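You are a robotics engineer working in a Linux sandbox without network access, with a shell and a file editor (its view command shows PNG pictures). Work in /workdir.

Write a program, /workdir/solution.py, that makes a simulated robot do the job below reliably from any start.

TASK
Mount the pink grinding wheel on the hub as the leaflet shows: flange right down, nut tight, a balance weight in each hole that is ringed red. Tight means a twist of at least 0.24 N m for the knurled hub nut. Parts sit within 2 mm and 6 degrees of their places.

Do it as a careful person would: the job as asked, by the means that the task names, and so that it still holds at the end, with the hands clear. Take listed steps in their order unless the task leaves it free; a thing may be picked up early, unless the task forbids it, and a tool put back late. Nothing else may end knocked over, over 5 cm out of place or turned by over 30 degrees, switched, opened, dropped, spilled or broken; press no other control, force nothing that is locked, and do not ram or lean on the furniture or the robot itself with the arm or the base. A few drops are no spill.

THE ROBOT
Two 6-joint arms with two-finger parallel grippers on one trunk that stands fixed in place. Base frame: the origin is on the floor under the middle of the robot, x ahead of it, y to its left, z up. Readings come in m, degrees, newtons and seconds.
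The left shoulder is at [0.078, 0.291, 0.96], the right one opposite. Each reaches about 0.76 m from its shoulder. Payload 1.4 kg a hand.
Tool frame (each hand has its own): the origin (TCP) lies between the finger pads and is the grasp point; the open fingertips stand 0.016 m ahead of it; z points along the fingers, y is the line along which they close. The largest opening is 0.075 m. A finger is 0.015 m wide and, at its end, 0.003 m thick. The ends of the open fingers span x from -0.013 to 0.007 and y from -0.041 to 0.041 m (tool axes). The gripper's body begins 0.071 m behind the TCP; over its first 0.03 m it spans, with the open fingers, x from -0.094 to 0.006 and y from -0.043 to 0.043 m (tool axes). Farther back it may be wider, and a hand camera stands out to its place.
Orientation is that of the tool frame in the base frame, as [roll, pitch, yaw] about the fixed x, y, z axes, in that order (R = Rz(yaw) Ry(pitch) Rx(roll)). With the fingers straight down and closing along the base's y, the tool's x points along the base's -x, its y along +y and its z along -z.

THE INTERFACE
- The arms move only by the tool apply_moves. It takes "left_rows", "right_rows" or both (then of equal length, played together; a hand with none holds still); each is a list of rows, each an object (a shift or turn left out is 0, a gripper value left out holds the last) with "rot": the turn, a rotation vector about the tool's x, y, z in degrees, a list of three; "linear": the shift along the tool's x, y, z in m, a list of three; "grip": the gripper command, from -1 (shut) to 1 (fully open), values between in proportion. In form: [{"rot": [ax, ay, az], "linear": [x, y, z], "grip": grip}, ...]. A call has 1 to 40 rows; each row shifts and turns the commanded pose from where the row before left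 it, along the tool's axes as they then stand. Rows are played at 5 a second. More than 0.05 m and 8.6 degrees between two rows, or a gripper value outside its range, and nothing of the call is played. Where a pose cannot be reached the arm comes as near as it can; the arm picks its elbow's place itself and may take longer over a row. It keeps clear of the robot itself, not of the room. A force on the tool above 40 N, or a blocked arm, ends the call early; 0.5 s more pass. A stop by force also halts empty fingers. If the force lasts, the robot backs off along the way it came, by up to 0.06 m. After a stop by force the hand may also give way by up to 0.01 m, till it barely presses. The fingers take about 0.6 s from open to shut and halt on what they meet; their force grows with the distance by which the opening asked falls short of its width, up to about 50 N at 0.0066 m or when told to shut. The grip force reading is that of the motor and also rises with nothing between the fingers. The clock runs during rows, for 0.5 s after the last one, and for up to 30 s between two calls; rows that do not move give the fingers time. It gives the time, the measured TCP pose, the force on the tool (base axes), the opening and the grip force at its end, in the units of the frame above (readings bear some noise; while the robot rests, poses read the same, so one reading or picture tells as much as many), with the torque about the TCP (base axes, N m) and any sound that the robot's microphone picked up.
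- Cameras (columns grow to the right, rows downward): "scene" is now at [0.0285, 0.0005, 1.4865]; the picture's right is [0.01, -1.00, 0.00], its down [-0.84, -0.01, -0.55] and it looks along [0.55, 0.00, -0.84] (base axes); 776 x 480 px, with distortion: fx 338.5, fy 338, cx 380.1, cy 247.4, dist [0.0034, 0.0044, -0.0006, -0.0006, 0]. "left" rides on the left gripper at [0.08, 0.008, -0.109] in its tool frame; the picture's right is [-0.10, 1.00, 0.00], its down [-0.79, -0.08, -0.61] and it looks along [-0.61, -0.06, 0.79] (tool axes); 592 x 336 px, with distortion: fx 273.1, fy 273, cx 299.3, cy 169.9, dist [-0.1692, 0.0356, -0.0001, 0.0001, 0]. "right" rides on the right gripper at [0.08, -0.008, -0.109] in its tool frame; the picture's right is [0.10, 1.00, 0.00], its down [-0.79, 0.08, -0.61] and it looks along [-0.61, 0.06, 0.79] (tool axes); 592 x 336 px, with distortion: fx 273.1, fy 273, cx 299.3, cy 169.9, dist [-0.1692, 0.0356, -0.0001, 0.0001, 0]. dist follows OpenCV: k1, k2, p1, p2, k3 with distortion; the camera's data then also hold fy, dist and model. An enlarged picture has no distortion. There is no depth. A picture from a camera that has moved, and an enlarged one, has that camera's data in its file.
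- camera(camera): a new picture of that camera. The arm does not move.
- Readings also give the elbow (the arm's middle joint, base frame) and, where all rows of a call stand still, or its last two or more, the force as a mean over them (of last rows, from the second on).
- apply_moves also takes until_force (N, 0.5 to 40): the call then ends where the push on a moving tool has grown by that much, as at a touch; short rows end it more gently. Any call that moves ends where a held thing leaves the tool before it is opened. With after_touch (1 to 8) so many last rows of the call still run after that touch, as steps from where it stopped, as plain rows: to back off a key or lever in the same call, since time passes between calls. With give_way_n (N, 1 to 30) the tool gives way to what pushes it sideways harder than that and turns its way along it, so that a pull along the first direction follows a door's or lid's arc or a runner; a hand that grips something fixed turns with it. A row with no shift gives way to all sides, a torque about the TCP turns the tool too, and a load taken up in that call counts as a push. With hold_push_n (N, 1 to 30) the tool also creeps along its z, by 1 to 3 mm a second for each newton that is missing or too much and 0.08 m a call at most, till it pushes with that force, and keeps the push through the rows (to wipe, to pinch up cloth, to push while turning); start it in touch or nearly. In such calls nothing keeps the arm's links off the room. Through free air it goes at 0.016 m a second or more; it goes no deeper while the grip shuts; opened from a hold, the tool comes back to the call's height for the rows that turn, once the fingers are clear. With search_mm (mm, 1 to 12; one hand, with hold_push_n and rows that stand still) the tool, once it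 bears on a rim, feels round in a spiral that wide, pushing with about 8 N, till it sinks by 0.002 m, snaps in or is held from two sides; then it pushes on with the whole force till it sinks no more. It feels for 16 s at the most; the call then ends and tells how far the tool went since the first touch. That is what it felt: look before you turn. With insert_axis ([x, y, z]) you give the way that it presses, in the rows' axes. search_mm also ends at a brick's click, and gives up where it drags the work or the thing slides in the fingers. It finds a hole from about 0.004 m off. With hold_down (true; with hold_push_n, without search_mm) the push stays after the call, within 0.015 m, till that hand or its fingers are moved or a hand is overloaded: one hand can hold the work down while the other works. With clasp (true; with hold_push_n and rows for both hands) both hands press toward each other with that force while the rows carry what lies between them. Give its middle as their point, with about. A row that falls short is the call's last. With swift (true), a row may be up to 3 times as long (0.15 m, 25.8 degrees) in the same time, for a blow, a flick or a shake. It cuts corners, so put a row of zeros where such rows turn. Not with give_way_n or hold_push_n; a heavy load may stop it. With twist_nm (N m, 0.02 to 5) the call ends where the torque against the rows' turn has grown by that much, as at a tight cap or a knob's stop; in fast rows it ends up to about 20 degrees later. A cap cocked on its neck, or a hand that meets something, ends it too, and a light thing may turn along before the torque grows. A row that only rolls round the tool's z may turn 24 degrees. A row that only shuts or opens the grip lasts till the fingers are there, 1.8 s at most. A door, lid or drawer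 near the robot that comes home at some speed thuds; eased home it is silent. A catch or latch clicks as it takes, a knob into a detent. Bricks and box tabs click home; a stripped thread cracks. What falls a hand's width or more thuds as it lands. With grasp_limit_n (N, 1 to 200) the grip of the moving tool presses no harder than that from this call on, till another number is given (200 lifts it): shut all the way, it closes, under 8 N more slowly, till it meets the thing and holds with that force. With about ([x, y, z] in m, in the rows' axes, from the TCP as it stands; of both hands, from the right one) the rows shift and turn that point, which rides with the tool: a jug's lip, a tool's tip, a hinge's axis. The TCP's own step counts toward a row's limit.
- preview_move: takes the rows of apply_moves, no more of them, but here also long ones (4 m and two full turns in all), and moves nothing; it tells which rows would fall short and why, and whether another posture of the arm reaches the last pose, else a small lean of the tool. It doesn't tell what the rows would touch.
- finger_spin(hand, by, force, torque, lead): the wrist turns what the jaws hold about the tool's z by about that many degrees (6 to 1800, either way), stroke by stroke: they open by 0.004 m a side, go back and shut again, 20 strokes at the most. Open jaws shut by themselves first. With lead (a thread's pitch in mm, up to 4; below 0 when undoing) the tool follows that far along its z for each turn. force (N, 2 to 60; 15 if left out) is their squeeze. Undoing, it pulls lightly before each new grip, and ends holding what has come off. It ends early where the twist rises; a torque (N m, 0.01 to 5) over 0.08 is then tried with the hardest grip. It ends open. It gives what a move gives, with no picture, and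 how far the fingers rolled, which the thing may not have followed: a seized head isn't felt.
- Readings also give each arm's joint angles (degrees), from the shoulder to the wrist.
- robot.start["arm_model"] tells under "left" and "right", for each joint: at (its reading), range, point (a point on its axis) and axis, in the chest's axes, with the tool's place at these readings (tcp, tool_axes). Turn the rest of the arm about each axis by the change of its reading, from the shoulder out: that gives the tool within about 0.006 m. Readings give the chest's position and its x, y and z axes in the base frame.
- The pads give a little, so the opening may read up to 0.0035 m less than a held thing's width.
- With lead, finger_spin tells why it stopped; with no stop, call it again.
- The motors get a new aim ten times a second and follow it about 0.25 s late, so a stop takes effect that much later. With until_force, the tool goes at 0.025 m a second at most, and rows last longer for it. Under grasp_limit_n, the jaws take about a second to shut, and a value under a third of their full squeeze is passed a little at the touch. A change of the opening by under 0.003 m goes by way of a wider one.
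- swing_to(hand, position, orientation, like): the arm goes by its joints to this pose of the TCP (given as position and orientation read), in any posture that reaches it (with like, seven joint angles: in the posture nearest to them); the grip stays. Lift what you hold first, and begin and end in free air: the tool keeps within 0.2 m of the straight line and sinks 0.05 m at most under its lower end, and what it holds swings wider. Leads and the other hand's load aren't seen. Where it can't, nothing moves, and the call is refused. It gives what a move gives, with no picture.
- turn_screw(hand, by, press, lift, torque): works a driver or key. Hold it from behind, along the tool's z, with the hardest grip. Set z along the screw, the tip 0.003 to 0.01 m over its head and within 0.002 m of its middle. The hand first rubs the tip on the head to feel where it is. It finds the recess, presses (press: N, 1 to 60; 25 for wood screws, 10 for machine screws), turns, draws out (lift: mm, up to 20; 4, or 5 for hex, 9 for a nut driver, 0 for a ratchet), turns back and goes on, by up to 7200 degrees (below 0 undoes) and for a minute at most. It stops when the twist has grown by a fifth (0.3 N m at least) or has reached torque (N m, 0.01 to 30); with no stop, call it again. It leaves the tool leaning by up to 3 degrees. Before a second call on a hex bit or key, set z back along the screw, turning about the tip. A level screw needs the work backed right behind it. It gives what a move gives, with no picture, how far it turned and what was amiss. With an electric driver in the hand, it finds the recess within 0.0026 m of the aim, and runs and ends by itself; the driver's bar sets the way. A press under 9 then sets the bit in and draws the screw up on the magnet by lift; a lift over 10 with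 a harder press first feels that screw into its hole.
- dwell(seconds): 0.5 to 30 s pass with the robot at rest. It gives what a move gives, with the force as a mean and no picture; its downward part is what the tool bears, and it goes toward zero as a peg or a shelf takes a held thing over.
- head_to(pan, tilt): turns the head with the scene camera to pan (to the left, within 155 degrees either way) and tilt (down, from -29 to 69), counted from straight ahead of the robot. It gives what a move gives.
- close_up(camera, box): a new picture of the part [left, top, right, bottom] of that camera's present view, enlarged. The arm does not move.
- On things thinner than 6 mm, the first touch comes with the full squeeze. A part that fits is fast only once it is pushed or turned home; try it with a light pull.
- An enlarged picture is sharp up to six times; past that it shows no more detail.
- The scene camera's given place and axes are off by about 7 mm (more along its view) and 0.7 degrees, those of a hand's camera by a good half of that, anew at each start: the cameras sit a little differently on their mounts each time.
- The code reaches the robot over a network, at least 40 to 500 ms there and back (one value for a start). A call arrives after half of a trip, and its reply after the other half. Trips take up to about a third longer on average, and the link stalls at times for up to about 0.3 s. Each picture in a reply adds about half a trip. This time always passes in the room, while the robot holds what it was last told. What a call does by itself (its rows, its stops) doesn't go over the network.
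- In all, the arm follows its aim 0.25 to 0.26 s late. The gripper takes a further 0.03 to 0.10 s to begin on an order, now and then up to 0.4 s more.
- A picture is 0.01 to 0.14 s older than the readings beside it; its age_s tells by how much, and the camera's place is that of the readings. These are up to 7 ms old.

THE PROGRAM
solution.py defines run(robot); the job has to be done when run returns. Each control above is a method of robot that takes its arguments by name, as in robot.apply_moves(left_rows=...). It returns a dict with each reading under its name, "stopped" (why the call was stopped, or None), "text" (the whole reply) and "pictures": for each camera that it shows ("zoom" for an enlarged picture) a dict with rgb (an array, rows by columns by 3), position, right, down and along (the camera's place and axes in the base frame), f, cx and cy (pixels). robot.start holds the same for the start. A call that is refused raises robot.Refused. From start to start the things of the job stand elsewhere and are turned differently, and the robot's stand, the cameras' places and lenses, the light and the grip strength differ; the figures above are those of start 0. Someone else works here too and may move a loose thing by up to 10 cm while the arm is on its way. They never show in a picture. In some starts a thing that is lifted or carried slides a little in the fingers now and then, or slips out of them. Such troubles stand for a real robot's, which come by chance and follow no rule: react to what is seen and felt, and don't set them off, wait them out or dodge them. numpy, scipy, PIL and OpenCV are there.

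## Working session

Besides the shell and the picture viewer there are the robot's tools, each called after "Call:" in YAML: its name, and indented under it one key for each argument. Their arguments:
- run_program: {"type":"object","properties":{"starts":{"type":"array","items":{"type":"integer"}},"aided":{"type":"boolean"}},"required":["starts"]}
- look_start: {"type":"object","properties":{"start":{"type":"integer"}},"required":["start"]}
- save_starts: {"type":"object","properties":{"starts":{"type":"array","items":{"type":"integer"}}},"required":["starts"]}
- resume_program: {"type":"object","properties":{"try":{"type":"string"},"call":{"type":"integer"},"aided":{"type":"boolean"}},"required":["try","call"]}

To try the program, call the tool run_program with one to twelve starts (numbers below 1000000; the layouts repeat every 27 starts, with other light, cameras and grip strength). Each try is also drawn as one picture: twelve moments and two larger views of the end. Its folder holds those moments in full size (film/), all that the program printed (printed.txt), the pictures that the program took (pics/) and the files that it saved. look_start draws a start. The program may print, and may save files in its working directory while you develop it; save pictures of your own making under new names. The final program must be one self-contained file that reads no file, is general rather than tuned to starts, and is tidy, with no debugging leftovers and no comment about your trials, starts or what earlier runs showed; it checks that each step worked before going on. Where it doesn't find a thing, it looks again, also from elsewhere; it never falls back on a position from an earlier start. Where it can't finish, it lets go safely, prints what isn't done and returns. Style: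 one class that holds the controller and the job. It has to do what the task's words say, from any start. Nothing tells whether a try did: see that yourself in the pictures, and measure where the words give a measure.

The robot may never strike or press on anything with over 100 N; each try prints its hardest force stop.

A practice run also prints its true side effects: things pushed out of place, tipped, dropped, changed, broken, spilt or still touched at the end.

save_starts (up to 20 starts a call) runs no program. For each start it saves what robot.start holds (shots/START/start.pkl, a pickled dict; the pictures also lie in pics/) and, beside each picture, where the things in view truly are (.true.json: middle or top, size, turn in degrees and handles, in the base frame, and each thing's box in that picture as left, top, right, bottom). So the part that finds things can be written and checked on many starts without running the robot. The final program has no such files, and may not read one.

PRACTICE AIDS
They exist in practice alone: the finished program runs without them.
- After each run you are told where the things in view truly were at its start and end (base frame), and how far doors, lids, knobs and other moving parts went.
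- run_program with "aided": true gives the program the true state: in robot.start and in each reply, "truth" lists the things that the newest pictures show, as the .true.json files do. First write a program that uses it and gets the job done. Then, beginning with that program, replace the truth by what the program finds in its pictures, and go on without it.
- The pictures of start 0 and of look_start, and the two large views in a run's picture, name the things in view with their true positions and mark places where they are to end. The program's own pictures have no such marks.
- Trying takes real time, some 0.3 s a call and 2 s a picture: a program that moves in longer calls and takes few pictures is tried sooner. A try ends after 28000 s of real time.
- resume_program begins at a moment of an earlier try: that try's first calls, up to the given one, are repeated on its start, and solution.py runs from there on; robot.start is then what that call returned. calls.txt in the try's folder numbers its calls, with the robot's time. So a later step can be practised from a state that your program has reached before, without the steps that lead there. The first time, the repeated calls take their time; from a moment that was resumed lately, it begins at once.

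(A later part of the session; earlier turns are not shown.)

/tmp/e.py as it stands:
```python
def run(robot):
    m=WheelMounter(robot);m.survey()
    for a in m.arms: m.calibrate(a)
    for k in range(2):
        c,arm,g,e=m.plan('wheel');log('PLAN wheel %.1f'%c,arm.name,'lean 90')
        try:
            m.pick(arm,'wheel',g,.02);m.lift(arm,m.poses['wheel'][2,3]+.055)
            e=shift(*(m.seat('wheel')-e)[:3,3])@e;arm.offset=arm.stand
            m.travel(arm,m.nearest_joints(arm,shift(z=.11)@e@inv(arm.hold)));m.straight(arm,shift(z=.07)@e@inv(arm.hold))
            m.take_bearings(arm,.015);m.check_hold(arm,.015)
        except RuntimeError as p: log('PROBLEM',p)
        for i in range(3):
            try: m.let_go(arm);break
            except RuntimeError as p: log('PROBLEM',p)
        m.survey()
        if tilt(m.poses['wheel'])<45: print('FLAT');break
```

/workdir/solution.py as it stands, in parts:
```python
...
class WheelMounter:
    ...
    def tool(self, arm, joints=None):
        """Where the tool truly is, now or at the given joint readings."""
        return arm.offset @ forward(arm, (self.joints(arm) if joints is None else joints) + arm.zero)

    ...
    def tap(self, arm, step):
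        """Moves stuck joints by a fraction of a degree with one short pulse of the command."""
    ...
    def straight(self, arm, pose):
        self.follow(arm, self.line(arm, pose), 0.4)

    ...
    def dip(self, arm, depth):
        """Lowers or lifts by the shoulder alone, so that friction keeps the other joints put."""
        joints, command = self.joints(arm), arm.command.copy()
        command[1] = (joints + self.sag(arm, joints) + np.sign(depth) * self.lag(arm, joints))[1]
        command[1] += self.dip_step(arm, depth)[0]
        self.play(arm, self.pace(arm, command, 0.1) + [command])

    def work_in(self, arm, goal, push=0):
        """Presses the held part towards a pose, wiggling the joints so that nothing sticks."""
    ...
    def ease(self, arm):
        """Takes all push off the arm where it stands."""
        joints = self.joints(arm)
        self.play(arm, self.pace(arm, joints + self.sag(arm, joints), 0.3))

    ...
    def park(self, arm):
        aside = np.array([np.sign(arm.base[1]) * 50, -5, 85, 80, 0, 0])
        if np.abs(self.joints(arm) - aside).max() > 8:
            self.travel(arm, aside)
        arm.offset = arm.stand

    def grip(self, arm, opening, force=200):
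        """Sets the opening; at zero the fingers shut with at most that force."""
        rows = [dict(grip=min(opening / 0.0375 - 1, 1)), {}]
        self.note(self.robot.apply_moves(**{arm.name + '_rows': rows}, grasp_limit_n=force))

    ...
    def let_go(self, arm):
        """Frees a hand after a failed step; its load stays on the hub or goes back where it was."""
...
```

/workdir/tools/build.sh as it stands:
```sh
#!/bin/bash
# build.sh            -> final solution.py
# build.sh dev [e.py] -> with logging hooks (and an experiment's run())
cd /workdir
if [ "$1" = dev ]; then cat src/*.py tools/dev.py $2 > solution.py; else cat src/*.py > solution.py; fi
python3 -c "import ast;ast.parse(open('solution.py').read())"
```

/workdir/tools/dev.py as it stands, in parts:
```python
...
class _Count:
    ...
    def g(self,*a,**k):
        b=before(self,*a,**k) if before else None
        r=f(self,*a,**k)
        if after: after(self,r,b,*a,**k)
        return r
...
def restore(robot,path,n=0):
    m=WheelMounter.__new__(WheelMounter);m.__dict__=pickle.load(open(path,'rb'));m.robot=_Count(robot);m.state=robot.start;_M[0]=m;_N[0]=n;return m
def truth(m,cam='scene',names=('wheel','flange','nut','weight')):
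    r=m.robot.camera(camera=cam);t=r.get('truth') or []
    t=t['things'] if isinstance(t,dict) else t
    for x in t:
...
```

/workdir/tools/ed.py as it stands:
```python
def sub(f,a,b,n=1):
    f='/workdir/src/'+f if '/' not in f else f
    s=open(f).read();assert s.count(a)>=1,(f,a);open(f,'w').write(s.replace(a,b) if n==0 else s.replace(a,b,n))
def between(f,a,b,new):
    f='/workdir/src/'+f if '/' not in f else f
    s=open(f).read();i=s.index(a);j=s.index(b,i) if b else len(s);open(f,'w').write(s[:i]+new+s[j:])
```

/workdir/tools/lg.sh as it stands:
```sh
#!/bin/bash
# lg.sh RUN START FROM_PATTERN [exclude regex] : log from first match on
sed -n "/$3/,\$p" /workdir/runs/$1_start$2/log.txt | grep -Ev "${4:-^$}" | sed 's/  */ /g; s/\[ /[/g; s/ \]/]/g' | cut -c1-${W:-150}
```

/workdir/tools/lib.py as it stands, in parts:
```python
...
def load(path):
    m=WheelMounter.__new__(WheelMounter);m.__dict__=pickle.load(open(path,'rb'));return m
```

Call:
run_program:
  starts: [55,58,63,57,54,59,60,64]
  aided: true

```text
start 55: the program crashed; ended at 0 s after 0 calls; force stops 0; side effects: none; picture: runs/051_start55/film.png
truly, at the start (base frame, m): pink grinding wheel middle [0.529, 0.329, 0.814], turned -122.0 degrees; wheel flange middle [0.65, -0.072, 0.751], turned 147.0 degrees; balance weight middle [0.439, -0.05, 0.751], turned -106.0 degrees; balance weight middle [0.398, -0.09, 0.751], turned -165.0 degrees; knurled hub nut middle [0.415, 0.093, 0.748], turned -73.0 degrees; wheel cradle middle [0.529, 0.329, 0.762], turned -122.0 degrees; small beech block middle [0.492, -0.06, 0.751], turned -90.0 degrees
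truly, at the end (base frame, m): pink grinding wheel middle [0.529, 0.329, 0.814], turned -122.0 degrees; wheel flange middle [0.65, -0.072, 0.751], turned 147.0 degrees; balance weight middle [0.439, -0.05, 0.751], turned -106.0 degrees; balance weight middle [0.398, -0.09, 0.751], turned -165.0 degrees; knurled hub nut middle [0.415, 0.093, 0.748], turned -73.0 degrees; wheel cradle middle [0.529, 0.329, 0.762], turned -122.0 degrees; small beech block middle [0.492, -0.06, 0.751], turned -90.0 degrees
Traceback (most recent call last):
  File "solution.py", line 1581, in run
    m=WheelMounter(robot);m.survey()
                          ~~~~~~~~^^
  File "solution.py", line 1516, in g
    r=f(self,*a,**k)
  File "solution.py", line 920, in survey
    view = self.overview(pan)
  File "solution.py", line 854, in overview
    self.park(arm)
    ~~~~~~~~~^^^^^
  File "solution.py", line 820, in park
    self.travel(arm, aside)
    ~~~~~~~~~~~^^^^^^^^^^^^
  File "solution.py", line 815, in travel
    self.follow(arm, paths[best][[False, *(raises[best] > 0), True]], 0.7 if arm.held else 1)
    ~~~~~~~~~~~^^^^^^^^^^^^^^^^^^^^^^^^^^^^^^^^^^^^^^^^^^^^^^^^^^^^^^^^^^^^^^^^^^^^^^^^^^^^^^
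  File "solution.py", line 1516, in g
    r=f(self,*a,**k)
  File "solution.py", line 673, in follow
    stopped = self.play(arm, rows + [rows[-1], rows[-1], path[-1] + self.sag(arm, path[-1])])
  File "solution.py", line 1573, in _p2
    load=self.sag(arm,before)-arm.bias;held=arm.held;bias=arm.bias.copy();lag=arm.lag.copy()
                                                                              ^^^^^^^
AttributeError: 'types.SimpleNamespace' object has no attribute 'lag'

start 58: the program crashed; ended at 0 s after 0 calls; force stops 0; side effects: none; picture: runs/051_start58/film.png
truly, at the start (base frame, m): pink grinding wheel middle [0.414, 0.164, 0.814], turned -63.0 degrees; wheel flange middle [0.55, -0.066, 0.751], turned -21.0 degrees; balance weight middle [0.386, -0.036, 0.751], turned 40.0 degrees; balance weight middle [0.376, -0.179, 0.751], turned -165.0 degrees; knurled hub nut middle [0.362, 0.021, 0.748], turned -31.0 degrees; wheel cradle middle [0.414, 0.164, 0.762], turned -63.0 degrees; small beech block middle [0.442, -0.16, 0.751], turned -90.0 degrees
truly, at the end (base frame, m): pink grinding wheel middle [0.414, 0.164, 0.814], turned -63.0 degrees; wheel flange middle [0.55, -0.066, 0.751], turned -21.0 degrees; balance weight middle [0.386, -0.036, 0.751], turned 40.0 degrees; balance weight middle [0.376, -0.179, 0.751], turned -165.0 degrees; knurled hub nut middle [0.362, 0.021, 0.748], turned -31.0 degrees; wheel cradle middle [0.414, 0.164, 0.762], turned -63.0 degrees; small beech block middle [0.442, -0.16, 0.751], turned -90.0 degrees
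Traceback (most recent call last):
  File "solution.py", line 1581, in run
    m=WheelMounter(robot);m.survey()
                          ~~~~~~~~^^
  File "solution.py", line 1516, in g
    r=f(self,*a,**k)
  File "solution.py", line 920, in survey
    view = self.overview(pan)
  File "solution.py", line 854, in overview
    self.park(arm)
    ~~~~~~~~~^^^^^
  File "solution.py", line 820, in park
    self.travel(arm, aside)
    ~~~~~~~~~~~^^^^^^^^^^^^
  File "solution.py", line 815, in travel
    self.follow(arm, paths[best][[False, *(raises[best] > 0), True]], 0.7 if arm.held else 1)
    ~~~~~~~~~~~^^^^^^^^^^^^^^^^^^^^^^^^^^^^^^^^^^^^^^^^^^^^^^^^^^^^^^^^^^^^^^^^^^^^^^^^^^^^^^
  File "solution.py", line 1516, in g
    r=f(self,*a,**k)
  File "solution.py", line 673, in follow
    stopped = self.play(arm, rows + [rows[-1], rows[-1], path[-1] + self.sag(arm, path[-1])])
  File "solution.py", line 1573, in _p2
    load=self.sag(arm,before)-arm.bias;held=arm.held;bias=arm.bias.copy();lag=arm.lag.copy()
                                                                              ^^^^^^^
AttributeError: 'types.SimpleNamespace' object has no attribute 'lag'

start 63: the program crashed; ended at 0 s after 0 calls; force stops 0; side effects: none; picture: runs/051_start63/film.png
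truly, at the start (base frame, m): pink grinding wheel middle [0.529, 0.245, 0.814], turned -116.0 degrees; wheel flange middle [0.596, -0.147, 0.751], turned 77.0 degrees; balance weight middle [0.36, -0.128, 0.751], turned 48.0 degrees; balance weight middle [0.382, -0.191, 0.751], turned -119.0 degrees; knurled hub nut middle [0.454, -0.071, 0.748], turned -172.0 degrees; small beech block middle [0.442, -0.16, 0.751], turned -90.0 degrees; wheel cradle middle [0.529, 0.245, 0.762], turned -116.0 degrees
truly, at the end (base frame, m): pink grinding wheel middle [0.529, 0.245, 0.814], turned -116.0 degrees; wheel flange middle [0.596, -0.147, 0.751], turned 77.0 degrees; balance weight middle [0.36, -0.128, 0.751], turned 48.0 degrees; balance weight middle [0.382, -0.191, 0.751], turned -119.0 degrees; knurled hub nut middle [0.454, -0.071, 0.748], turned -172.0 degrees; small beech block middle [0.442, -0.16, 0.751], turned -90.0 degrees; wheel cradle middle [0.529, 0.245, 0.762], turned -116.0 degrees
Traceback (most recent call last):
  File "solution.py", line 1581, in run
    m=WheelMounter(robot);m.survey()
                          ~~~~~~~~^^
  File "solution.py", line 1516, in g
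    r=f(self,*a,**k)
  File "solution.py", line 920, in survey
    view = self.overview(pan)
  File "solution.py", line 854, in overview
    self.park(arm)
    ~~~~~~~~~^^^^^
  File "solution.py", line 820, in park
    self.travel(arm, aside)
    ~~~~~~~~~~~^^^^^^^^^^^^
  File "solution.py", line 815, in travel
    self.follow(arm, paths[best][[False, *(raises[best] > 0), True]], 0.7 if arm.held else 1)
    ~~~~~~~~~~~^^^^^^^^^^^^^^^^^^^^^^^^^^^^^^^^^^^^^^^^^^^^^^^^^^^^^^^^^^^^^^^^^^^^^^^^^^^^^^
  File "solution.py", line 1516, in g
    r=f(self,*a,**k)
  File "solution.py", line 673, in follow
    stopped = self.play(arm, rows + [rows[-1], rows[-1], path[-1] + self.sag(arm, path[-1])])
  File "solution.py", line 1573, in _p2
    load=self.sag(arm,before)-arm.bias;held=arm.held;bias=arm.bias.copy();lag=arm.lag.copy()
                                                                              ^^^^^^^
AttributeError: 'types.SimpleNamespace' object has no attribute 'lag'

start 57: the program crashed; ended at 0 s after 0 calls; force stops 0; side effects: none; picture: runs/051_start57/film.png
truly, at the start (base frame, m): pink grinding wheel middle [0.438, 0.369, 0.814], turned -112.0 degrees; wheel flange middle [0.492, -0.018, 0.751], turned -120.0 degrees; balance weight middle [0.405, 0.004, 0.751], turned 131.0 degrees; balance weight middle [0.475, -0.126, 0.751], turned 36.0 degrees; knurled hub nut middle [0.267, 0.153, 0.748], turned -83.0 degrees; wheel cradle middle [0.438, 0.369, 0.762], turned -112.0 degrees; leaflet middle [0.669, 0.239, 0.873], turned -91.0 degrees; small beech block middle [0.392, -0.06, 0.751], turned -90.0 degrees
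truly, at the end (base frame, m): pink grinding wheel middle [0.438, 0.369, 0.814], turned -112.0 degrees; wheel flange middle [0.492, -0.018, 0.751], turned -120.0 degrees; balance weight middle [0.405, 0.004, 0.751], turned 131.0 degrees; balance weight middle [0.475, -0.126, 0.751], turned 36.0 degrees; knurled hub nut middle [0.267, 0.153, 0.748], turned -83.0 degrees; wheel cradle middle [0.438, 0.369, 0.762], turned -112.0 degrees; leaflet middle [0.669, 0.239, 0.873], turned -91.0 degrees; small beech block middle [0.392, -0.06, 0.751], turned -90.0 degrees
Traceback (most recent call last):
  File "solution.py", line 1581, in run
    m=WheelMounter(robot);m.survey()
                          ~~~~~~~~^^
  File "solution.py", line 1516, in g
    r=f(self,*a,**k)
  File "solution.py", line 920, in survey
    view = self.overview(pan)
  File "solution.py", line 854, in overview
    self.park(arm)
    ~~~~~~~~~^^^^^
  File "solution.py", line 820, in park
    self.travel(arm, aside)
    ~~~~~~~~~~~^^^^^^^^^^^^
  File "solution.py", line 815, in travel
    self.follow(arm, paths[best][[False, *(raises[best] > 0), True]], 0.7 if arm.held else 1)
    ~~~~~~~~~~~^^^^^^^^^^^^^^^^^^^^^^^^^^^^^^^^^^^^^^^^^^^^^^^^^^^^^^^^^^^^^^^^^^^^^^^^^^^^^^
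  File "solution.py", line 1516, in g
    r=f(self,*a,**k)
  File "solution.py", line 673, in follow
    stopped = self.play(arm, rows + [rows[-1], rows[-1], path[-1] + self.sag(arm, path[-1])])
  File "solution.py", line 1573, in _p2
    load=self.sag(arm,before)-arm.bias;held=arm.held;bias=arm.bias.copy();lag=arm.lag.copy()
                                                                              ^^^^^^^
AttributeError: 'types.SimpleNamespace' object has no attribute 'lag'

start 54: the program crashed; ended at 0 s after 0 calls; force stops 0; side effects: none; picture: runs/051_start54/film.png
truly, at the start (base frame, m): pink grinding wheel middle [0.454, 0.209, 0.814], turned -65.0 degrees; wheel flange middle [0.591, -0.06, 0.751], turned 71.0 degrees; balance weight middle [0.373, -0.084, 0.751], turned -16.0 degrees; balance weight middle [0.503, -0.178, 0.751], turned -109.0 degrees; knurled hub nut middle [0.41, 0.051, 0.748], turned -154.0 degrees; small beech block middle [0.442, -0.16, 0.751], turned -90.0 degrees; wheel cradle middle [0.454, 0.209, 0.762], turned -65.0 degrees
truly, at the end (base frame, m): pink grinding wheel middle [0.454, 0.209, 0.814], turned -65.0 degrees; wheel flange middle [0.591, -0.06, 0.751], turned 71.0 degrees; balance weight middle [0.373, -0.084, 0.751], turned -16.0 degrees; balance weight middle [0.503, -0.178, 0.751], turned -109.0 degrees; knurled hub nut middle [0.41, 0.051, 0.748], turned -154.0 degrees; small beech block middle [0.442, -0.16, 0.751], turned -90.0 degrees; wheel cradle middle [0.454, 0.209, 0.762], turned -65.0 degrees
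Traceback (most recent call last):
  File "solution.py", line 1581, in run
    m=WheelMounter(robot);m.survey()
                          ~~~~~~~~^^
  File "solution.py", line 1516, in g
    r=f(self,*a,**k)
  File "solution.py", line 920, in survey
    view = self.overview(pan)
  File "solution.py", line 854, in overview
    self.park(arm)
    ~~~~~~~~~^^^^^
  File "solution.py", line 820, in park
    self.travel(arm, aside)
    ~~~~~~~~~~~^^^^^^^^^^^^
  File "solution.py", line 815, in travel
    self.follow(arm, paths[best][[False, *(raises[best] > 0), True]], 0.7 if arm.held else 1)
    ~~~~~~~~~~~^^^^^^^^^^^^^^^^^^^^^^^^^^^^^^^^^^^^^^^^^^^^^^^^^^^^^^^^^^^^^^^^^^^^^^^^^^^^^^
  File "solution.py", line 1516, in g
    r=f(self,*a,**k)
  File "solution.py", line 673, in follow
    stopped = self.play(arm, rows + [rows[-1], rows[-1], path[-1] + self.sag(arm, path[-1])])
  File "solution.py", line 1573, in _p2
    load=self.sag(arm,before)-arm.bias;held=arm.held;bias=arm.bias.copy();lag=arm.lag.copy()
                                                                              ^^^^^^^
AttributeError: 'types.SimpleNamespace' object has no attribute 'lag'

start 59: the program crashed; ended at 0 s after 0 calls; force stops 0; side effects: none; picture: runs/051_start59/film.png
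truly, at the start (base frame, m): pink grinding wheel middle [0.606, 0.159, 0.814], turned -73.0 degrees; wheel flange middle [0.539, -0.114, 0.751], turned -28.0 degrees; balance weight middle [0.371, -0.088, 0.751], turned 144.0 degrees; balance weight middle [0.373, -0.127, 0.751], turned -151.0 degrees; knurled hub nut middle [0.44, -0.014, 0.748], turned -127.0 degrees; small beech block middle [0.442, -0.16, 0.751], turned -90.0 degrees; wheel cradle middle [0.606, 0.159, 0.762], turned -73.0 degrees
truly, at the end (base frame, m): pink grinding wheel middle [0.606, 0.159, 0.814], turned -73.0 degrees; wheel flange middle [0.539, -0.114, 0.751], turned -28.0 degrees; balance weight middle [0.371, -0.088, 0.751], turned 144.0 degrees; balance weight middle [0.373, -0.127, 0.751], turned -151.0 degrees; knurled hub nut middle [0.44, -0.014, 0.748], turned -127.0 degrees; small beech block middle [0.442, -0.16, 0.751], turned -90.0 degrees; wheel cradle middle [0.606, 0.159, 0.762], turned -73.0 degrees
Traceback (most recent call last):
  File "solution.py", line 1581, in run
    m=WheelMounter(robot);m.survey()
                          ~~~~~~~~^^
  File "solution.py", line 1516, in g
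    r=f(self,*a,**k)
  File "solution.py", line 920, in survey
    view = self.overview(pan)
  File "solution.py", line 854, in overview
    self.park(arm)
    ~~~~~~~~~^^^^^
  File "solution.py", line 820, in park
    self.travel(arm, aside)
    ~~~~~~~~~~~^^^^^^^^^^^^
  File "solution.py", line 815, in travel
    self.follow(arm, paths[best][[False, *(raises[best] > 0), True]], 0.7 if arm.held else 1)
    ~~~~~~~~~~~^^^^^^^^^^^^^^^^^^^^^^^^^^^^^^^^^^^^^^^^^^^^^^^^^^^^^^^^^^^^^^^^^^^^^^^^^^^^^^
  File "solution.py", line 1516, in g
    r=f(self,*a,**k)
  File "solution.py", line 673, in follow
    stopped = self.play(arm, rows + [rows[-1], rows[-1], path[-1] + self.sag(arm, path[-1])])
  File "solution.py", line 1573, in _p2
    load=self.sag(arm,before)-arm.bias;held=arm.held;bias=arm.bias.copy();lag=arm.lag.copy()
                                                                              ^^^^^^^
AttributeError: 'types.SimpleNamespace' object has no attribute 'lag'

start 60: the program crashed; ended at 0 s after 0 calls; force stops 0; side effects: none; picture: runs/051_start60/film.png
truly, at the start (base frame, m): pink grinding wheel middle [0.538, 0.259, 0.814], turned -76.0 degrees; wheel flange middle [0.597, -0.054, 0.751], turned -71.0 degrees; balance weight middle [0.434, -0.084, 0.751], turned -133.0 degrees; balance weight middle [0.518, -0.189, 0.751], turned -72.0 degrees; knurled hub nut middle [0.375, 0.043, 0.748], turned -162.0 degrees; small beech block middle [0.442, -0.16, 0.751], turned -90.0 degrees; bronze cage cover middle [0.602, 0.525, 0.757], turned -90.0 degrees; wheel cradle middle [0.538, 0.259, 0.762], turned -76.0 degrees; ribbed beech block middle [0.602, 0.525, 0.747], turned -90.0 degrees; steel roller middle [0.588, 0.624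, 0.761], turned -90.0 degrees
truly, at the end (base frame, m): pink grinding wheel middle [0.538, 0.259, 0.814], turned -76.0 degrees; wheel flange middle [0.597, -0.054, 0.751], turned -71.0 degrees; balance weight middle [0.434, -0.084, 0.751], turned -133.0 degrees; balance weight middle [0.518, -0.189, 0.751], turned -72.0 degrees; knurled hub nut middle [0.375, 0.043, 0.748], turned -162.0 degrees; small beech block middle [0.442, -0.16, 0.751], turned -90.0 degrees; bronze cage cover middle [0.602, 0.525, 0.757], turned -90.0 degrees; wheel cradle middle [0.538, 0.259, 0.762], turned -76.0 degrees; ribbed beech block middle [0.602, 0.525, 0.747], turned -90.0 degrees; steel roller middle [0.588, 0.624, 0.761], turned -90.0 degrees
Traceback (most recent call last):
  File "solution.py", line 1581, in run
    m=WheelMounter(robot);m.survey()
                          ~~~~~~~~^^
  File "solution.py", line 1516, in g
    r=f(self,*a,**k)
  File "solution.py", line 920, in survey
    view = self.overview(pan)
  File "solution.py", line 854, in overview
    self.park(arm)
    ~~~~~~~~~^^^^^
  File "solution.py", line 820, in park
    self.travel(arm, aside)
    ~~~~~~~~~~~^^^^^^^^^^^^
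  File "solution.py", line 815, in travel
    self.follow(arm, paths[best][[False, *(raises[best] > 0), True]], 0.7 if arm.held else 1)
    ~~~~~~~~~~~^^^^^^^^^^^^^^^^^^^^^^^^^^^^^^^^^^^^^^^^^^^^^^^^^^^^^^^^^^^^^^^^^^^^^^^^^^^^^^
  File "solution.py", line 1516, in g
    r=f(self,*a,**k)
  File "solution.py", line 673, in follow
    stopped = self.play(arm, rows + [rows[-1], rows[-1], path[-1] + self.sag(arm, path[-1])])
  File "solution.py", line 1573, in _p2
    load=self.sag(arm,before)-arm.bias;held=arm.held;bias=arm.bias.copy();lag=arm.lag.copy()
                                                                              ^^^^^^^
AttributeError: 'types.SimpleNamespace' object has no attribute 'lag'

start 64: the program crashed; ended at 0 s after 0 calls; force stops 0; side effects: none; picture: runs/051_start64/film.png
truly, at the start (base frame, m): pink grinding wheel middle [0.549, 0.112, 0.814], turned -50.0 degrees; wheel flange middle [0.56, -0.177, 0.751], turned 122.0 degrees; balance weight middle [0.451, -0.181, 0.751], turned -179.0 degrees; balance weight middle [0.504, -0.302, 0.751], turned -17.0 degrees; knurled hub nut middle [0.352, -0.051, 0.748], turned 42.0 degrees; wheel cradle middle [0.549, 0.112, 0.762], turned -50.0 degrees; small beech block middle [0.442, -0.26, 0.751], turned -90.0 degrees
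truly, at the end (base frame, m): pink grinding wheel middle [0.549, 0.112, 0.814], turned -50.0 degrees; wheel flange middle [0.56, -0.177, 0.751], turned 122.0 degrees; balance weight middle [0.451, -0.181, 0.751], turned -179.0 degrees; balance weight middle [0.504, -0.302, 0.751], turned -17.0 degrees; knurled hub nut middle [0.352, -0.051, 0.748], turned 42.0 degrees; wheel cradle middle [0.549, 0.112, 0.762], turned -50.0 degrees; small beech block middle [0.442, -0.26, 0.751], turned -90.0 degrees
Traceback (most recent call last):
  File "solution.py", line 1581, in run
    m=WheelMounter(robot);m.survey()
                          ~~~~~~~~^^
  File "solution.py", line 1516, in g
    r=f(self,*a,**k)
  File "solution.py", line 920, in survey
    view = self.overview(pan)
  File "solution.py", line 854, in overview
    self.park(arm)
    ~~~~~~~~~^^^^^
  File "solution.py", line 820, in park
    self.travel(arm, aside)
    ~~~~~~~~~~~^^^^^^^^^^^^
  File "solution.py", line 815, in travel
    self.follow(arm, paths[best][[False, *(raises[best] > 0), True]], 0.7 if arm.held else 1)
    ~~~~~~~~~~~^^^^^^^^^^^^^^^^^^^^^^^^^^^^^^^^^^^^^^^^^^^^^^^^^^^^^^^^^^^^^^^^^^^^^^^^^^^^^^
  File "solution.py", line 1516, in g
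    r=f(self,*a,**k)
  File "solution.py", line 673, in follow
    stopped = self.play(arm, rows + [rows[-1], rows[-1], path[-1] + self.sag(arm, path[-1])])
  File "solution.py", line 1573, in _p2
    load=self.sag(arm,before)-arm.bias;held=arm.held;bias=arm.bias.copy();lag=arm.lag.copy()
                                                                              ^^^^^^^
AttributeError: 'types.SimpleNamespace' object has no attribute 'lag'
```

```bash
cd /workdir && sed -i 's/arm\.lag\./arm.friction./g' tools/dev.py && python3 - <<'EOF'
exec(open('tools/ed.py').read())
sub('tools/dev.py',"_M[0]=m;_N[0]=n;return m","_M[0]=m;_N[0]=n\n    m.__dict__.setdefault('jams',dict(wheel=0,flange=0))\n    for a in m.arms: a.__dict__.setdefault('friction',np.array([0.45, 1.3, 0.9, 1.4, 1.2, 1.05]))\n    return m")
EOF
cat > tools/smoke.py <<'EOF'
# kinematic mock: exercises the motion code of solution.py (no pictures)
import runpy,pickle,os,numpy as np
from scipy.spatial.transform import Rotation as R
os.makedirs('/tmp/smoke',exist_ok=True);g=runpy.run_path('/workdir/solution.py');os.chdir('/tmp/smoke')
class Mock:
    class Refused(Exception): pass
    def __init__(s): s.start=pickle.load(open('/workdir/shots/0/start.pkl','rb'));s.s=dict(s.start,stopped=None,text='')
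    def apply_moves(s,**k):
        for h in('left','right'):
            p=np.array(s.s[h+'_position']);r=R.from_euler('xyz',s.s[h+'_orientation'],degrees=True)
            for row in k.get(h+'_rows',[]):
                p=p+r.apply(row.get('linear',[0,0,0]));r=r*R.from_rotvec(row.get('rot',[0,0,0]),degrees=True)
            s.s[h+'_position']=p.tolist();s.s[h+'_orientation']=r.as_euler('xyz',degrees=True).tolist()
        return dict(s.s)
m=g['WheelMounter'](Mock());a=m.arms[0];m.park(a);m.tap(a,np.ones(6)*.1);m.dip(a,.01);m.work_in(a,m.tool(a));m.straight(a,g['shift'](z=.01)@m.tool(a));m.ease(a);m.grip(a,.03);m.let_go(a)
EOF
echo 'python3 tools/smoke.py && echo smoke ok' >> tools/build.sh; tools/build.sh dev /tmp/e.py
```

```text
smoke ok
```

Call:
run_program:
  starts: [55,58,63,57,54,59]
  aided: true

```text
start 55: the program ran to its end; ended at 282 s after 152 calls; force stops 0; side effects: new wheel is still touched; picture: runs/052_start55/film.png
truly, at the start (base frame, m): pink grinding wheel middle [0.529, 0.329, 0.814], turned -122.0 degrees; wheel flange middle [0.65, -0.072, 0.751], turned 147.0 degrees; balance weight middle [0.439, -0.05, 0.751], turned -106.0 degrees; balance weight middle [0.398, -0.09, 0.751], turned -165.0 degrees; knurled hub nut middle [0.415, 0.093, 0.748], turned -73.0 degrees; wheel cradle middle [0.529, 0.329, 0.762], turned -122.0 degrees; small beech block middle [0.492, -0.06, 0.751], turned -90.0 degrees
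truly, at the end (base frame, m): pink grinding wheel middle [0.235, -0.506, 1.027], turned 127.0 degrees; wheel flange middle [0.65, -0.072, 0.751], turned 147.0 degrees; balance weight middle [0.439, -0.05, 0.751], turned -106.0 degrees; balance weight middle [0.398, -0.09, 0.751], turned -165.0 degrees; knurled hub nut middle [0.415, 0.093, 0.748], turned -73.0 degrees

start 58: the program ran to its end; ended at 185 s after 110 calls; force stops 0; side effects: new wheel is still touched; picture: runs/052_start58/film.png
truly, at the start (base frame, m): pink grinding wheel middle [0.414, 0.164, 0.814], turned -63.0 degrees; wheel flange middle [0.55, -0.066, 0.751], turned -21.0 degrees; balance weight middle [0.386, -0.036, 0.751], turned 40.0 degrees; balance weight middle [0.376, -0.179, 0.751], turned -165.0 degrees; knurled hub nut middle [0.362, 0.021, 0.748], turned -31.0 degrees; wheel cradle middle [0.414, 0.164, 0.762], turned -63.0 degrees; small beech block middle [0.442, -0.16, 0.751], turned -90.0 degrees
truly, at the end (base frame, m): pink grinding wheel middle [0.245, 0.522, 1.019], turned 47.0 degrees; wheel flange middle [0.55, -0.066, 0.751], turned -21.0 degrees; balance weight middle [0.386, -0.036, 0.751], turned 40.0 degrees; balance weight middle [0.376, -0.179, 0.751], turned -165.0 degrees; knurled hub nut middle [0.362, 0.021, 0.748], turned -31.0 degrees

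start 63: the program ran to its end; ended at 213 s after 99 calls; force stops 0; side effects: none; picture: runs/052_start63/film.png
truly, at the start (base frame, m): pink grinding wheel middle [0.529, 0.245, 0.814], turned -116.0 degrees; wheel flange middle [0.596, -0.147, 0.751], turned 77.0 degrees; balance weight middle [0.36, -0.128, 0.751], turned 48.0 degrees; balance weight middle [0.382, -0.191, 0.751], turned -119.0 degrees; knurled hub nut middle [0.454, -0.071, 0.748], turned -172.0 degrees; small beech block middle [0.442, -0.16, 0.751], turned -90.0 degrees; wheel cradle middle [0.529, 0.245, 0.762], turned -116.0 degrees
truly, at the end (base frame, m): pink grinding wheel middle [0.528, 0.242, 0.814], turned -114.0 degrees; wheel flange middle [0.596, -0.147, 0.751], turned 77.0 degrees; balance weight middle [0.36, -0.128, 0.751], turned 48.0 degrees; balance weight middle [0.382, -0.191, 0.751], turned -119.0 degrees; knurled hub nut middle [0.454, -0.071, 0.748], turned -172.0 degrees

start 57: the program ran to its end; ended at 170 s after 102 calls; force stops 0; side effects: new wheel is still touched; picture: runs/052_start57/film.png
truly, at the start (base frame, m): pink grinding wheel middle [0.438, 0.369, 0.814], turned -112.0 degrees; wheel flange middle [0.492, -0.018, 0.751], turned -120.0 degrees; balance weight middle [0.405, 0.004, 0.751], turned 131.0 degrees; balance weight middle [0.475, -0.126, 0.751], turned 36.0 degrees; knurled hub nut middle [0.267, 0.153, 0.748], turned -83.0 degrees; wheel cradle middle [0.438, 0.369, 0.762], turned -112.0 degrees; leaflet middle [0.669, 0.239, 0.873], turned -91.0 degrees; small beech block middle [0.392, -0.06, 0.751], turned -90.0 degrees
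truly, at the end (base frame, m): pink grinding wheel middle [0.261, 0.525, 1.021], turned -129.0 degrees; wheel flange middle [0.492, -0.018, 0.751], turned -120.0 degrees; balance weight middle [0.405, 0.004, 0.751], turned 131.0 degrees; balance weight middle [0.475, -0.126, 0.751], turned 36.0 degrees; knurled hub nut middle [0.267, 0.153, 0.748], turned -83.0 degrees; wheel cradle middle [0.44, 0.369, 0.762], turned -112.0 degrees

start 54: the program ran to its end; ended at 169 s after 105 calls; force stops 0; side effects: new wheel is still touched; picture: runs/052_start54/film.png
truly, at the start (base frame, m): pink grinding wheel middle [0.454, 0.209, 0.814], turned -65.0 degrees; wheel flange middle [0.591, -0.06, 0.751], turned 71.0 degrees; balance weight middle [0.373, -0.084, 0.751], turned -16.0 degrees; balance weight middle [0.503, -0.178, 0.751], turned -109.0 degrees; knurled hub nut middle [0.41, 0.051, 0.748], turned -154.0 degrees; small beech block middle [0.442, -0.16, 0.751], turned -90.0 degrees; wheel cradle middle [0.454, 0.209, 0.762], turned -65.0 degrees
truly, at the end (base frame, m): pink grinding wheel middle [0.26, 0.526, 1.025], turned 52.0 degrees; wheel flange middle [0.591, -0.06, 0.751], turned 71.0 degrees; balance weight middle [0.373, -0.084, 0.751], turned -16.0 degrees; balance weight middle [0.503, -0.178, 0.751], turned -109.0 degrees; knurled hub nut middle [0.41, 0.051, 0.748], turned -154.0 degrees

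start 59: the program ran to its end; ended at 238 s after 125 calls; force stops 0; side effects: none; picture: runs/052_start59/film.png
truly, at the start (base frame, m): pink grinding wheel middle [0.606, 0.159, 0.814], turned -73.0 degrees; wheel flange middle [0.539, -0.114, 0.751], turned -28.0 degrees; balance weight middle [0.371, -0.088, 0.751], turned 144.0 degrees; balance weight middle [0.373, -0.127, 0.751], turned -151.0 degrees; knurled hub nut middle [0.44, -0.014, 0.748], turned -127.0 degrees; small beech block middle [0.442, -0.16, 0.751], turned -90.0 degrees; wheel cradle middle [0.606, 0.159, 0.762], turned -73.0 degrees
truly, at the end (base frame, m): pink grinding wheel middle [0.605, 0.156, 0.814], turned -72.0 degrees; wheel flange middle [0.539, -0.114, 0.751], turned -28.0 degrees; balance weight middle [0.371, -0.088, 0.751], turned 144.0 degrees; balance weight middle [0.373, -0.127, 0.751], turned -151.0 degrees; knurled hub nut middle [0.44, -0.014, 0.748], turned -127.0 degrees
```

```bash
cd /workdir && python3 tools/sm.py 052 | cut -c1-170; W=130 tools/lg.sh 052 54 PICK 'tap' | sed -n 1,36p
```

```text
== 052_start54 <wh .17 -2.6 -22.9> 
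  #31 wh l90 c4.6: s1 |DOWN s3 d W 
  #52 !! something is under the wheel |DOWN s2 d W 
  #58 !! something is under the wheel |DOWN s2 d W 
  #64 !! something is under the wheel <wh .19 -2.5 -19.2> <wh .15 7.1 -23.3> 
  #83 wh r90 c2.1: 
  #86 !! the wheel is not where it was <wh .16 -2.4 -23.8> <wh .24 1.1 -26.9>
== 052_start55 <wh .15 -4.1 -14.6> 
  #30 wh r90 c1.7: s3 s2 (#43 'stopped in row 16 (right hand): the arm was blocked; the commanded pose) (#45 'stopped in row 8 (right hand): the arm was blocked; the comm
  #59 !! the right arm was stopped in row 11 (right hand): the arm was blocked; the commanded pose is now the measured one |DOWN (#61 'stopped in row 8 (right hand): the 
  #100 wh r90 c1.9: s1 s2 (#111 'stopped in row 16 (right hand): the arm was blocked; the commanded pose) (#113 'stopped in row 13 (right hand): the arm was blocked; the 
  #114 !! the right arm was stopped in row 13 (right hand): the arm was blocked; the commanded pose is now the measured one |DOWN (#115 'stopped in row 7 (right hand): th
  #123 !! the right arm was stopped in row 10 (right hand): the arm was blocked; the commanded pose is now the measured one |DOWN (#124 'stopped in row 8 (right hand): th
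  #127 !! the right arm was stopped in row 11 (right hand): the arm was blocked; the commanded pose is now the measured one |DOWN (#128 'stopped in row 7 (right hand): th
  #131 !! the right arm was stopped in row 11 (right hand): the arm was blocked; the commanded pose is now the measured one <wh .19 -2.4 -18.5> <wh .23 -2.3 -11.7>
== 052_start57 <wh .15 0.8 -26.2> 
  #30 wh l90 c10.3: |DOWN s3 d W 
  #51 !! something is under the wheel |DOWN s8 d W 
  #63 !! something is under the wheel |DOWN s6 d W 
  #73 !! something is under the wheel <wh .14 -5.0 -12.9> 
  #86 wh r90 c16.4: 
  #89 !! the wheel is not where it was <wh .14 -4.7 -10.4>
== 052_start58 <wh .19 0.6 -24.5> 
  #37 wh l90 c4.2: s1 |DOWN s2 d W 
  #57 !! something is under the wheel |DOWN s2 d W 
  #63 !! something is under the wheel |DOWN s2 d W 
  #69 !! something is under the wheel <wh .22 0.4 -24.5> <wh .17 0.8 -20.8> 
  #88 wh r90 c4.1: 
  #91 !! the wheel is not where it was <wh .11 -1.4 -29.2> <wh .21 1.4 -22.1>
== 052_start59 <wh .20 -2.3 -21.4> 
  #31 wh l90 c3.5: s2 |DOWN s6 d W 
  #57 !! something is under the wheel |DOWN s12 d W W R <wh .17 -0.0 -24.8> 
  #88 wh l90 c3.4: |DOWN s5 d W R <wh .20 -0.4 -23.6>
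== 052_start63 <wh .18 -0.4 -24.7> 
  #31 wh r90 c2.3: s3 |DOWN s9 d W R <wh .18 -0.8 -22.0> 
  #74 wh r90 c2.2: s2 s2 (#86 'stopped in row 15 (right hand): the held thing left the tool; the comma) 
  #87 !! the wheel slipped out of the fingers <wh .17 -0.9 -23.7>
[31 t44.3] PICK ['left', 'wheel', 0.02]
[32 t46.1] grip (0.075,) 0.0751 0.1
[33 t50.7] follow l 1 [-25. 14. 94. 66. 1. 42.] err [0.23 -0.21 -0.01 0.16 0.32 0.04] bias [0. -0.1 -0.1 0. -0. 0.] lag [0.4 1.5 1
[34 t50.7] fit wheel q 0.88 d [-1.8 0.5 -1.1 0. -0. -0.7] at [465.3 225.5 806.7] tilt 89.6
[35 t52.2] grip (0.044,) 0.0441 0.1
[36 t55.4] follow l 3 [-15. 29. 84. 61. 2. 51.] err [0.11 -0.12 -0.16 0.35 0.1 0.07] bias [-0. -0.1 -0.1 -0. -0. 0.] lag [0.4 1.5 
[36 t55.4] settle 0 calls, left [0.4 -0.6 -1.5 0.1 -0.1 -0.]
[37 t57.6] follow l 1 [-15. 31. 88. 54. 2. 51.] err [0.22 -0.15 0.16 0.01 0.03 0.37] bias [-0. -0.1 -0.1 -0. -0. 0.] lag [0.4 1.5 
[38 t59.6] settle 1 calls, left [0.4 -1.1 -0.5 0.3 -0.1 -0.1]
[39 t60.8] grip (0,) 0.0159 50.1
[40 t63.4] follow l 2 [-15. 29. 80. 66. 2. 51.] err [0.12 0.35 0.12 -0.33 -0.01 0.15] bias [-0. -0.2 -0.2 0. -0. 0.] lag [0.4 1.6 
[41 t69.9] follow l 2 [-56. 43. 120. -67. -70. 85.] err [0.03 0.24 -0.33 0.98 0.39 -0.17] bias [-0. -0.3 -0. -0.3 -0.2 0.1] lag [0
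[42 t72.1] follow l 1 [-57. 50. 119. -74. -70. 85.] err [-0.17 0.06 -0.01 0.38 -0.12 0.15] bias [-0. -0.3 -0. -0.4 -0.1 0.] lag [0
[43 t72.1] fit hub q 0.81 d [-4.7 -6.1 1.9 -1.5 -0.1 0.9] at [509.8 60.1 735.2] tilt 0.7
[45 t72.1] fit wheel q 0.73 d [0.9 -2.7 -0.4 -0.3 0.7 0.] at [519.1 64.3 869.9] tilt 4.1
[45 t72.1] SET_DOWN ['left']
[46 t79.8] follow l 3 [-15. 28. 80. 66. 1. 52.] err [-0.13 -0.02 -0.07 -0.04 -0.4 0.14] bias [0. -0.3 -0. -0.4 0.1 -0.] lag [0.4 1
[47 t81.8] follow l 1 [-15. 30. 80. 64. 1. 52.] err [-0.06 -0.42 0.17 -0.81 0.07 -0.02] bias [0. -0.1 -0. -0.1 0.1 -0.] lag [0.4 1
[49 t85.9] settle 3 calls, left [0.4 0.2 -1.7 -0.7 -1.8 0.3]
[50 t88.5] dip 0.015 got [0.04 1.47 0.1 -0.29 -0.01 -0.03] lead [0.11 2.38 -0.19 -0.62 -0.04 -0.07]
[51 t90.7] follow l 1 [-15. 27. 87. 59. 1. 51.] err [-0.1 -2.18 -0.51 2.43 -0.3 -0.21] bias [0. 0.2 0.2 -0.4 0.1 0.] lag [0.4 1.4 
[52 t97.3] work_in () got [0.08 -0.15 0.42 -0.47 0.15 0.01] lead [0.02 3.21 2.27 -4.95 0.16 0.19]
[52 t97.3] PROBLEM something is under the wheel
[52 t97.3] SET_DOWN ['left']
[53 t99.4] follow l 1 [-15. 28. 80. 65. 2. 52.] err [0.11 -0.29 0.48 -0.51 -0.11 0.29] bias [0. 0.3 0. -0.2 0.1 -0.1] lag [0.4 1.4
[54 t101.3] follow l 1 [-15. 30. 80. 64. 2. 52.] err [-0.04 0.01 -0.07 -0.55 0.07 -0.02] bias [0. 0.3 0. -0.1 0.1 -0.1] lag [0.4 1
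[55 t102.8] settle 2 calls, left [-1. -0.1 -0.8 -0.4 -1.5 0.2]
[56 t105.2] dip 0.015 got [-0.12 1.34 0.13 -0.12 0.06 0.01] lead [0.15 2.32 -0.28 -0.4 -0.08 0.03]
[57 t107.4] follow l 1 [-15. 27. 88. 59. 2. 51.] err [0.08 -2.25 -0.36 2.17 0.04 -0.13] bias [0. 0.6 0.2 -0.3 0.1 -0.] lag [0.4 1.
[58 t114.1] work_in () got [-0.07 -0.07 0.3 -0.45 -0.09 -0.28] lead [-0.01 3.2 2.25 -4.68 0.05 0.4]
[58 t114.1] PROBLEM something is under the wheel
[58 t114.1] SET_DOWN ['left']
[59 t116.1] follow l 1 [-15. 28. 81. 65. 2. 52.] err [0.06 -0.29 0.79 -0.6 -0.07 0.17] bias [0. 0.7 -0.1 -0.1 0.1 -0.1] lag [0.4 1
[60 t118.2] follow l 1 [-15. 30. 81. 63. 2. 52.] err [0.06 0.07 -0.05 -0.96 -0.01 -0.01] bias [0. 0.7 -0.1 0.1 0.1 -0.1] lag [0.4 
[61 t119.6] settle 2 calls, left [0.1 0.3 -0.2 -0.1 -1.6 0.2]
[62 t122.0] dip 0.015 got [0.07 1.34 0. -0.27 0.08 -0.01] lead [-0.04 2.2 -0.2 -0.79 -0.46 -0.06]
```

```bash
cd /workdir && W=175 tools/lg.sh 052 55 'grip (0,)' 'tap|TEXT|RESYNC' | sed -n 1,22p
```

```text
[42 t72.1] grip (0,) 0.0159 54.4
[43 t76.4] STOPPED at [51.3 69.6 45.8 -5.9 -7.6 -3.3] F [0.4, 0.4, -0.5] rows 16 [[64.7, 41.6, -13.0], [64.7, 41.6, -13.0], [66.9, 42.9, -14.5]]
[44 t77.2] follow r 2 [51. 69. 46. -6. -8. -3.] err [-0.04 0.09 0.93 2.24 0.07 -0.05] bias [-0.2 -0.2 -0.5 -0.1 0. 0.] lag [0.4 1.6 1.4 1.4 1.4 0.9]
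[45 t80.0] STOPPED at [51.3 69.5 44.7 -4.9 -7.5 -3.3] F [1.0, -0.4, -2.3] rows 8 [[66.9, 41.4, -16.1], [66.9, 41.4, -16.1], [66.9, 42.7, -14.8]]
[47 t84.0] follow r 1 [51. 69. 45. -8. -8. -3.] err [-0.09 0.05 -0.3 -0.24 -0.32 -0.03] bias [-0.2 -0.2 -0.5 -0. 0.1 0.] lag [0.4 1.6 1.4 1.3 1.3 0.9]
[48 t90.9] follow r 3 [60. 65. 70. -42. 55. -88.] err [-0.37 0.4 -0.44 -0.96 0.31 -0.03] bias [-0.1 -0.3 -0.4 0.3 0. 0.] lag [0.4 1.5 1.3 1.2 1.3 0.9]
[49 t93.1] follow r 2 [61. 71. 69. -46. 54. -88.] err [-0.13 -0.13 -0.22 -0.16 -0.03 -0.04] bias [-0.1 -0.3 -0.3 0.3 0. 0.] lag [0.4 1.5 1.3 1.2 1.3 0.9]
[50 t93.1] fit hub q 0.76 d [-0.1 0.4 3. 0.2 -0.6 0.3] at [554.4 145.7 731.8] tilt 0.6
[52 t93.1] fit wheel q 0.71 d [0.2 -2.1 -0.9 -0.5 0.1 0.] at [557.8 143.6 868.] tilt 176.3
[52 t93.1] SET_DOWN ['right']
[53 t101.6] STOPPED at [51.4 69. 44.1 -2.8 -7.6 -2.7] F [0.7, 0.8, -2.3] rows 33 [[68.7, 40.5, -11.6], [68.7, 40.5, -11.6], [66.4, 41.8, -12.8]]
[55 t104.9] follow r 3 [51. 69. 43. -6. -8. -3.] err [0.14 -0.09 -0.79 0.82 0.02 0.08] bias [-0.1 -0.3 -0.1 0.1 0. 0.] lag [0.4 1.5 1.3 1.3 1.3 0.9]
[56 t107.7] STOPPED at [51.4 71.2 43.2 -3.5 -7. -2.8] F [0.4, 1.0, -1.3] rows 8 [[70.8, 41.2, -14.4], [70.8, 41.2, -14.4], [68.5, 41.2, -13.1]]
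[58 t111.9] STOPPED at [51.3 71.2 43.1 -3.2 -7.1 -2.8] F [-0.3, -0.3, -1.0] rows 11 [[68.5, 39.9, -14.4], [68.5, 39.9, -14.4], [68.5, 41.2, -13.1]]
[59 t112.7] PROBLEM the right arm was stopped in row 11 (right hand): the arm was blocked; the commanded pose is now the measured one
[59 t112.7] SET_DOWN ['right']
[60 t114.8] follow r 1 [51. 69. 44. -7. -8. -3.] err [0. 0.37 -0.08 -0.05 -0.22 -0.02] bias [-0.1 -0.4 -0.1 0.1 0.1 0.] lag [0.4 1.6 1.3 1.3 1.3 0.9]
[61 t117.5] STOPPED at [51.3 70.6 43.8 -5.2 -7.7 -2.8] F [2.1, 0.5, 0.4] rows 8 [[70.6, 41.9, -15.3], [70.6, 41.9, -15.3], [68.3, 41.9, -14.1]]
[62 t118.4] follow r 1 [51. 71. 44. -5. -8. -3.] err [0.06 -0.4 0.06 2.6 -0.02 -0.01] bias [-0.1 -0.3 -0.1 -0. 0.1 0.] lag [0.4 1.6 1.3 1.3 1.3 0.9]
[63 t120.7] STOPPED at [51.2 70.7 43.7 -4.7 -7.2 -2.8] F [-0.5, 1.3, -2.4] rows 6 [[68.0, 42.0, -15.5], [68.0, 42.0, -15.5], [68.0, 42.0, -14.3]]
[65 t124.2] follow r 1 [51. 71. 43. -8. -7. -3.] err [-0.09 -0.02 -0.22 0.08 -0.08 0.04] bias [-0.1 -0.3 -0. -0. 0.1 0.] lag [0.4 1.6 1.3 1.3 1.3 0.9]
[66 t126.8] STOPPED at [51.2 70.8 43.5 -4.3 -7.6 -2.8] F [1.0, 0.4, -2.0] rows 7 [[67.9, 41.8, -14.2], [67.9, 41.8, -14.2], [67.9, 41.8, -14.2]]
```

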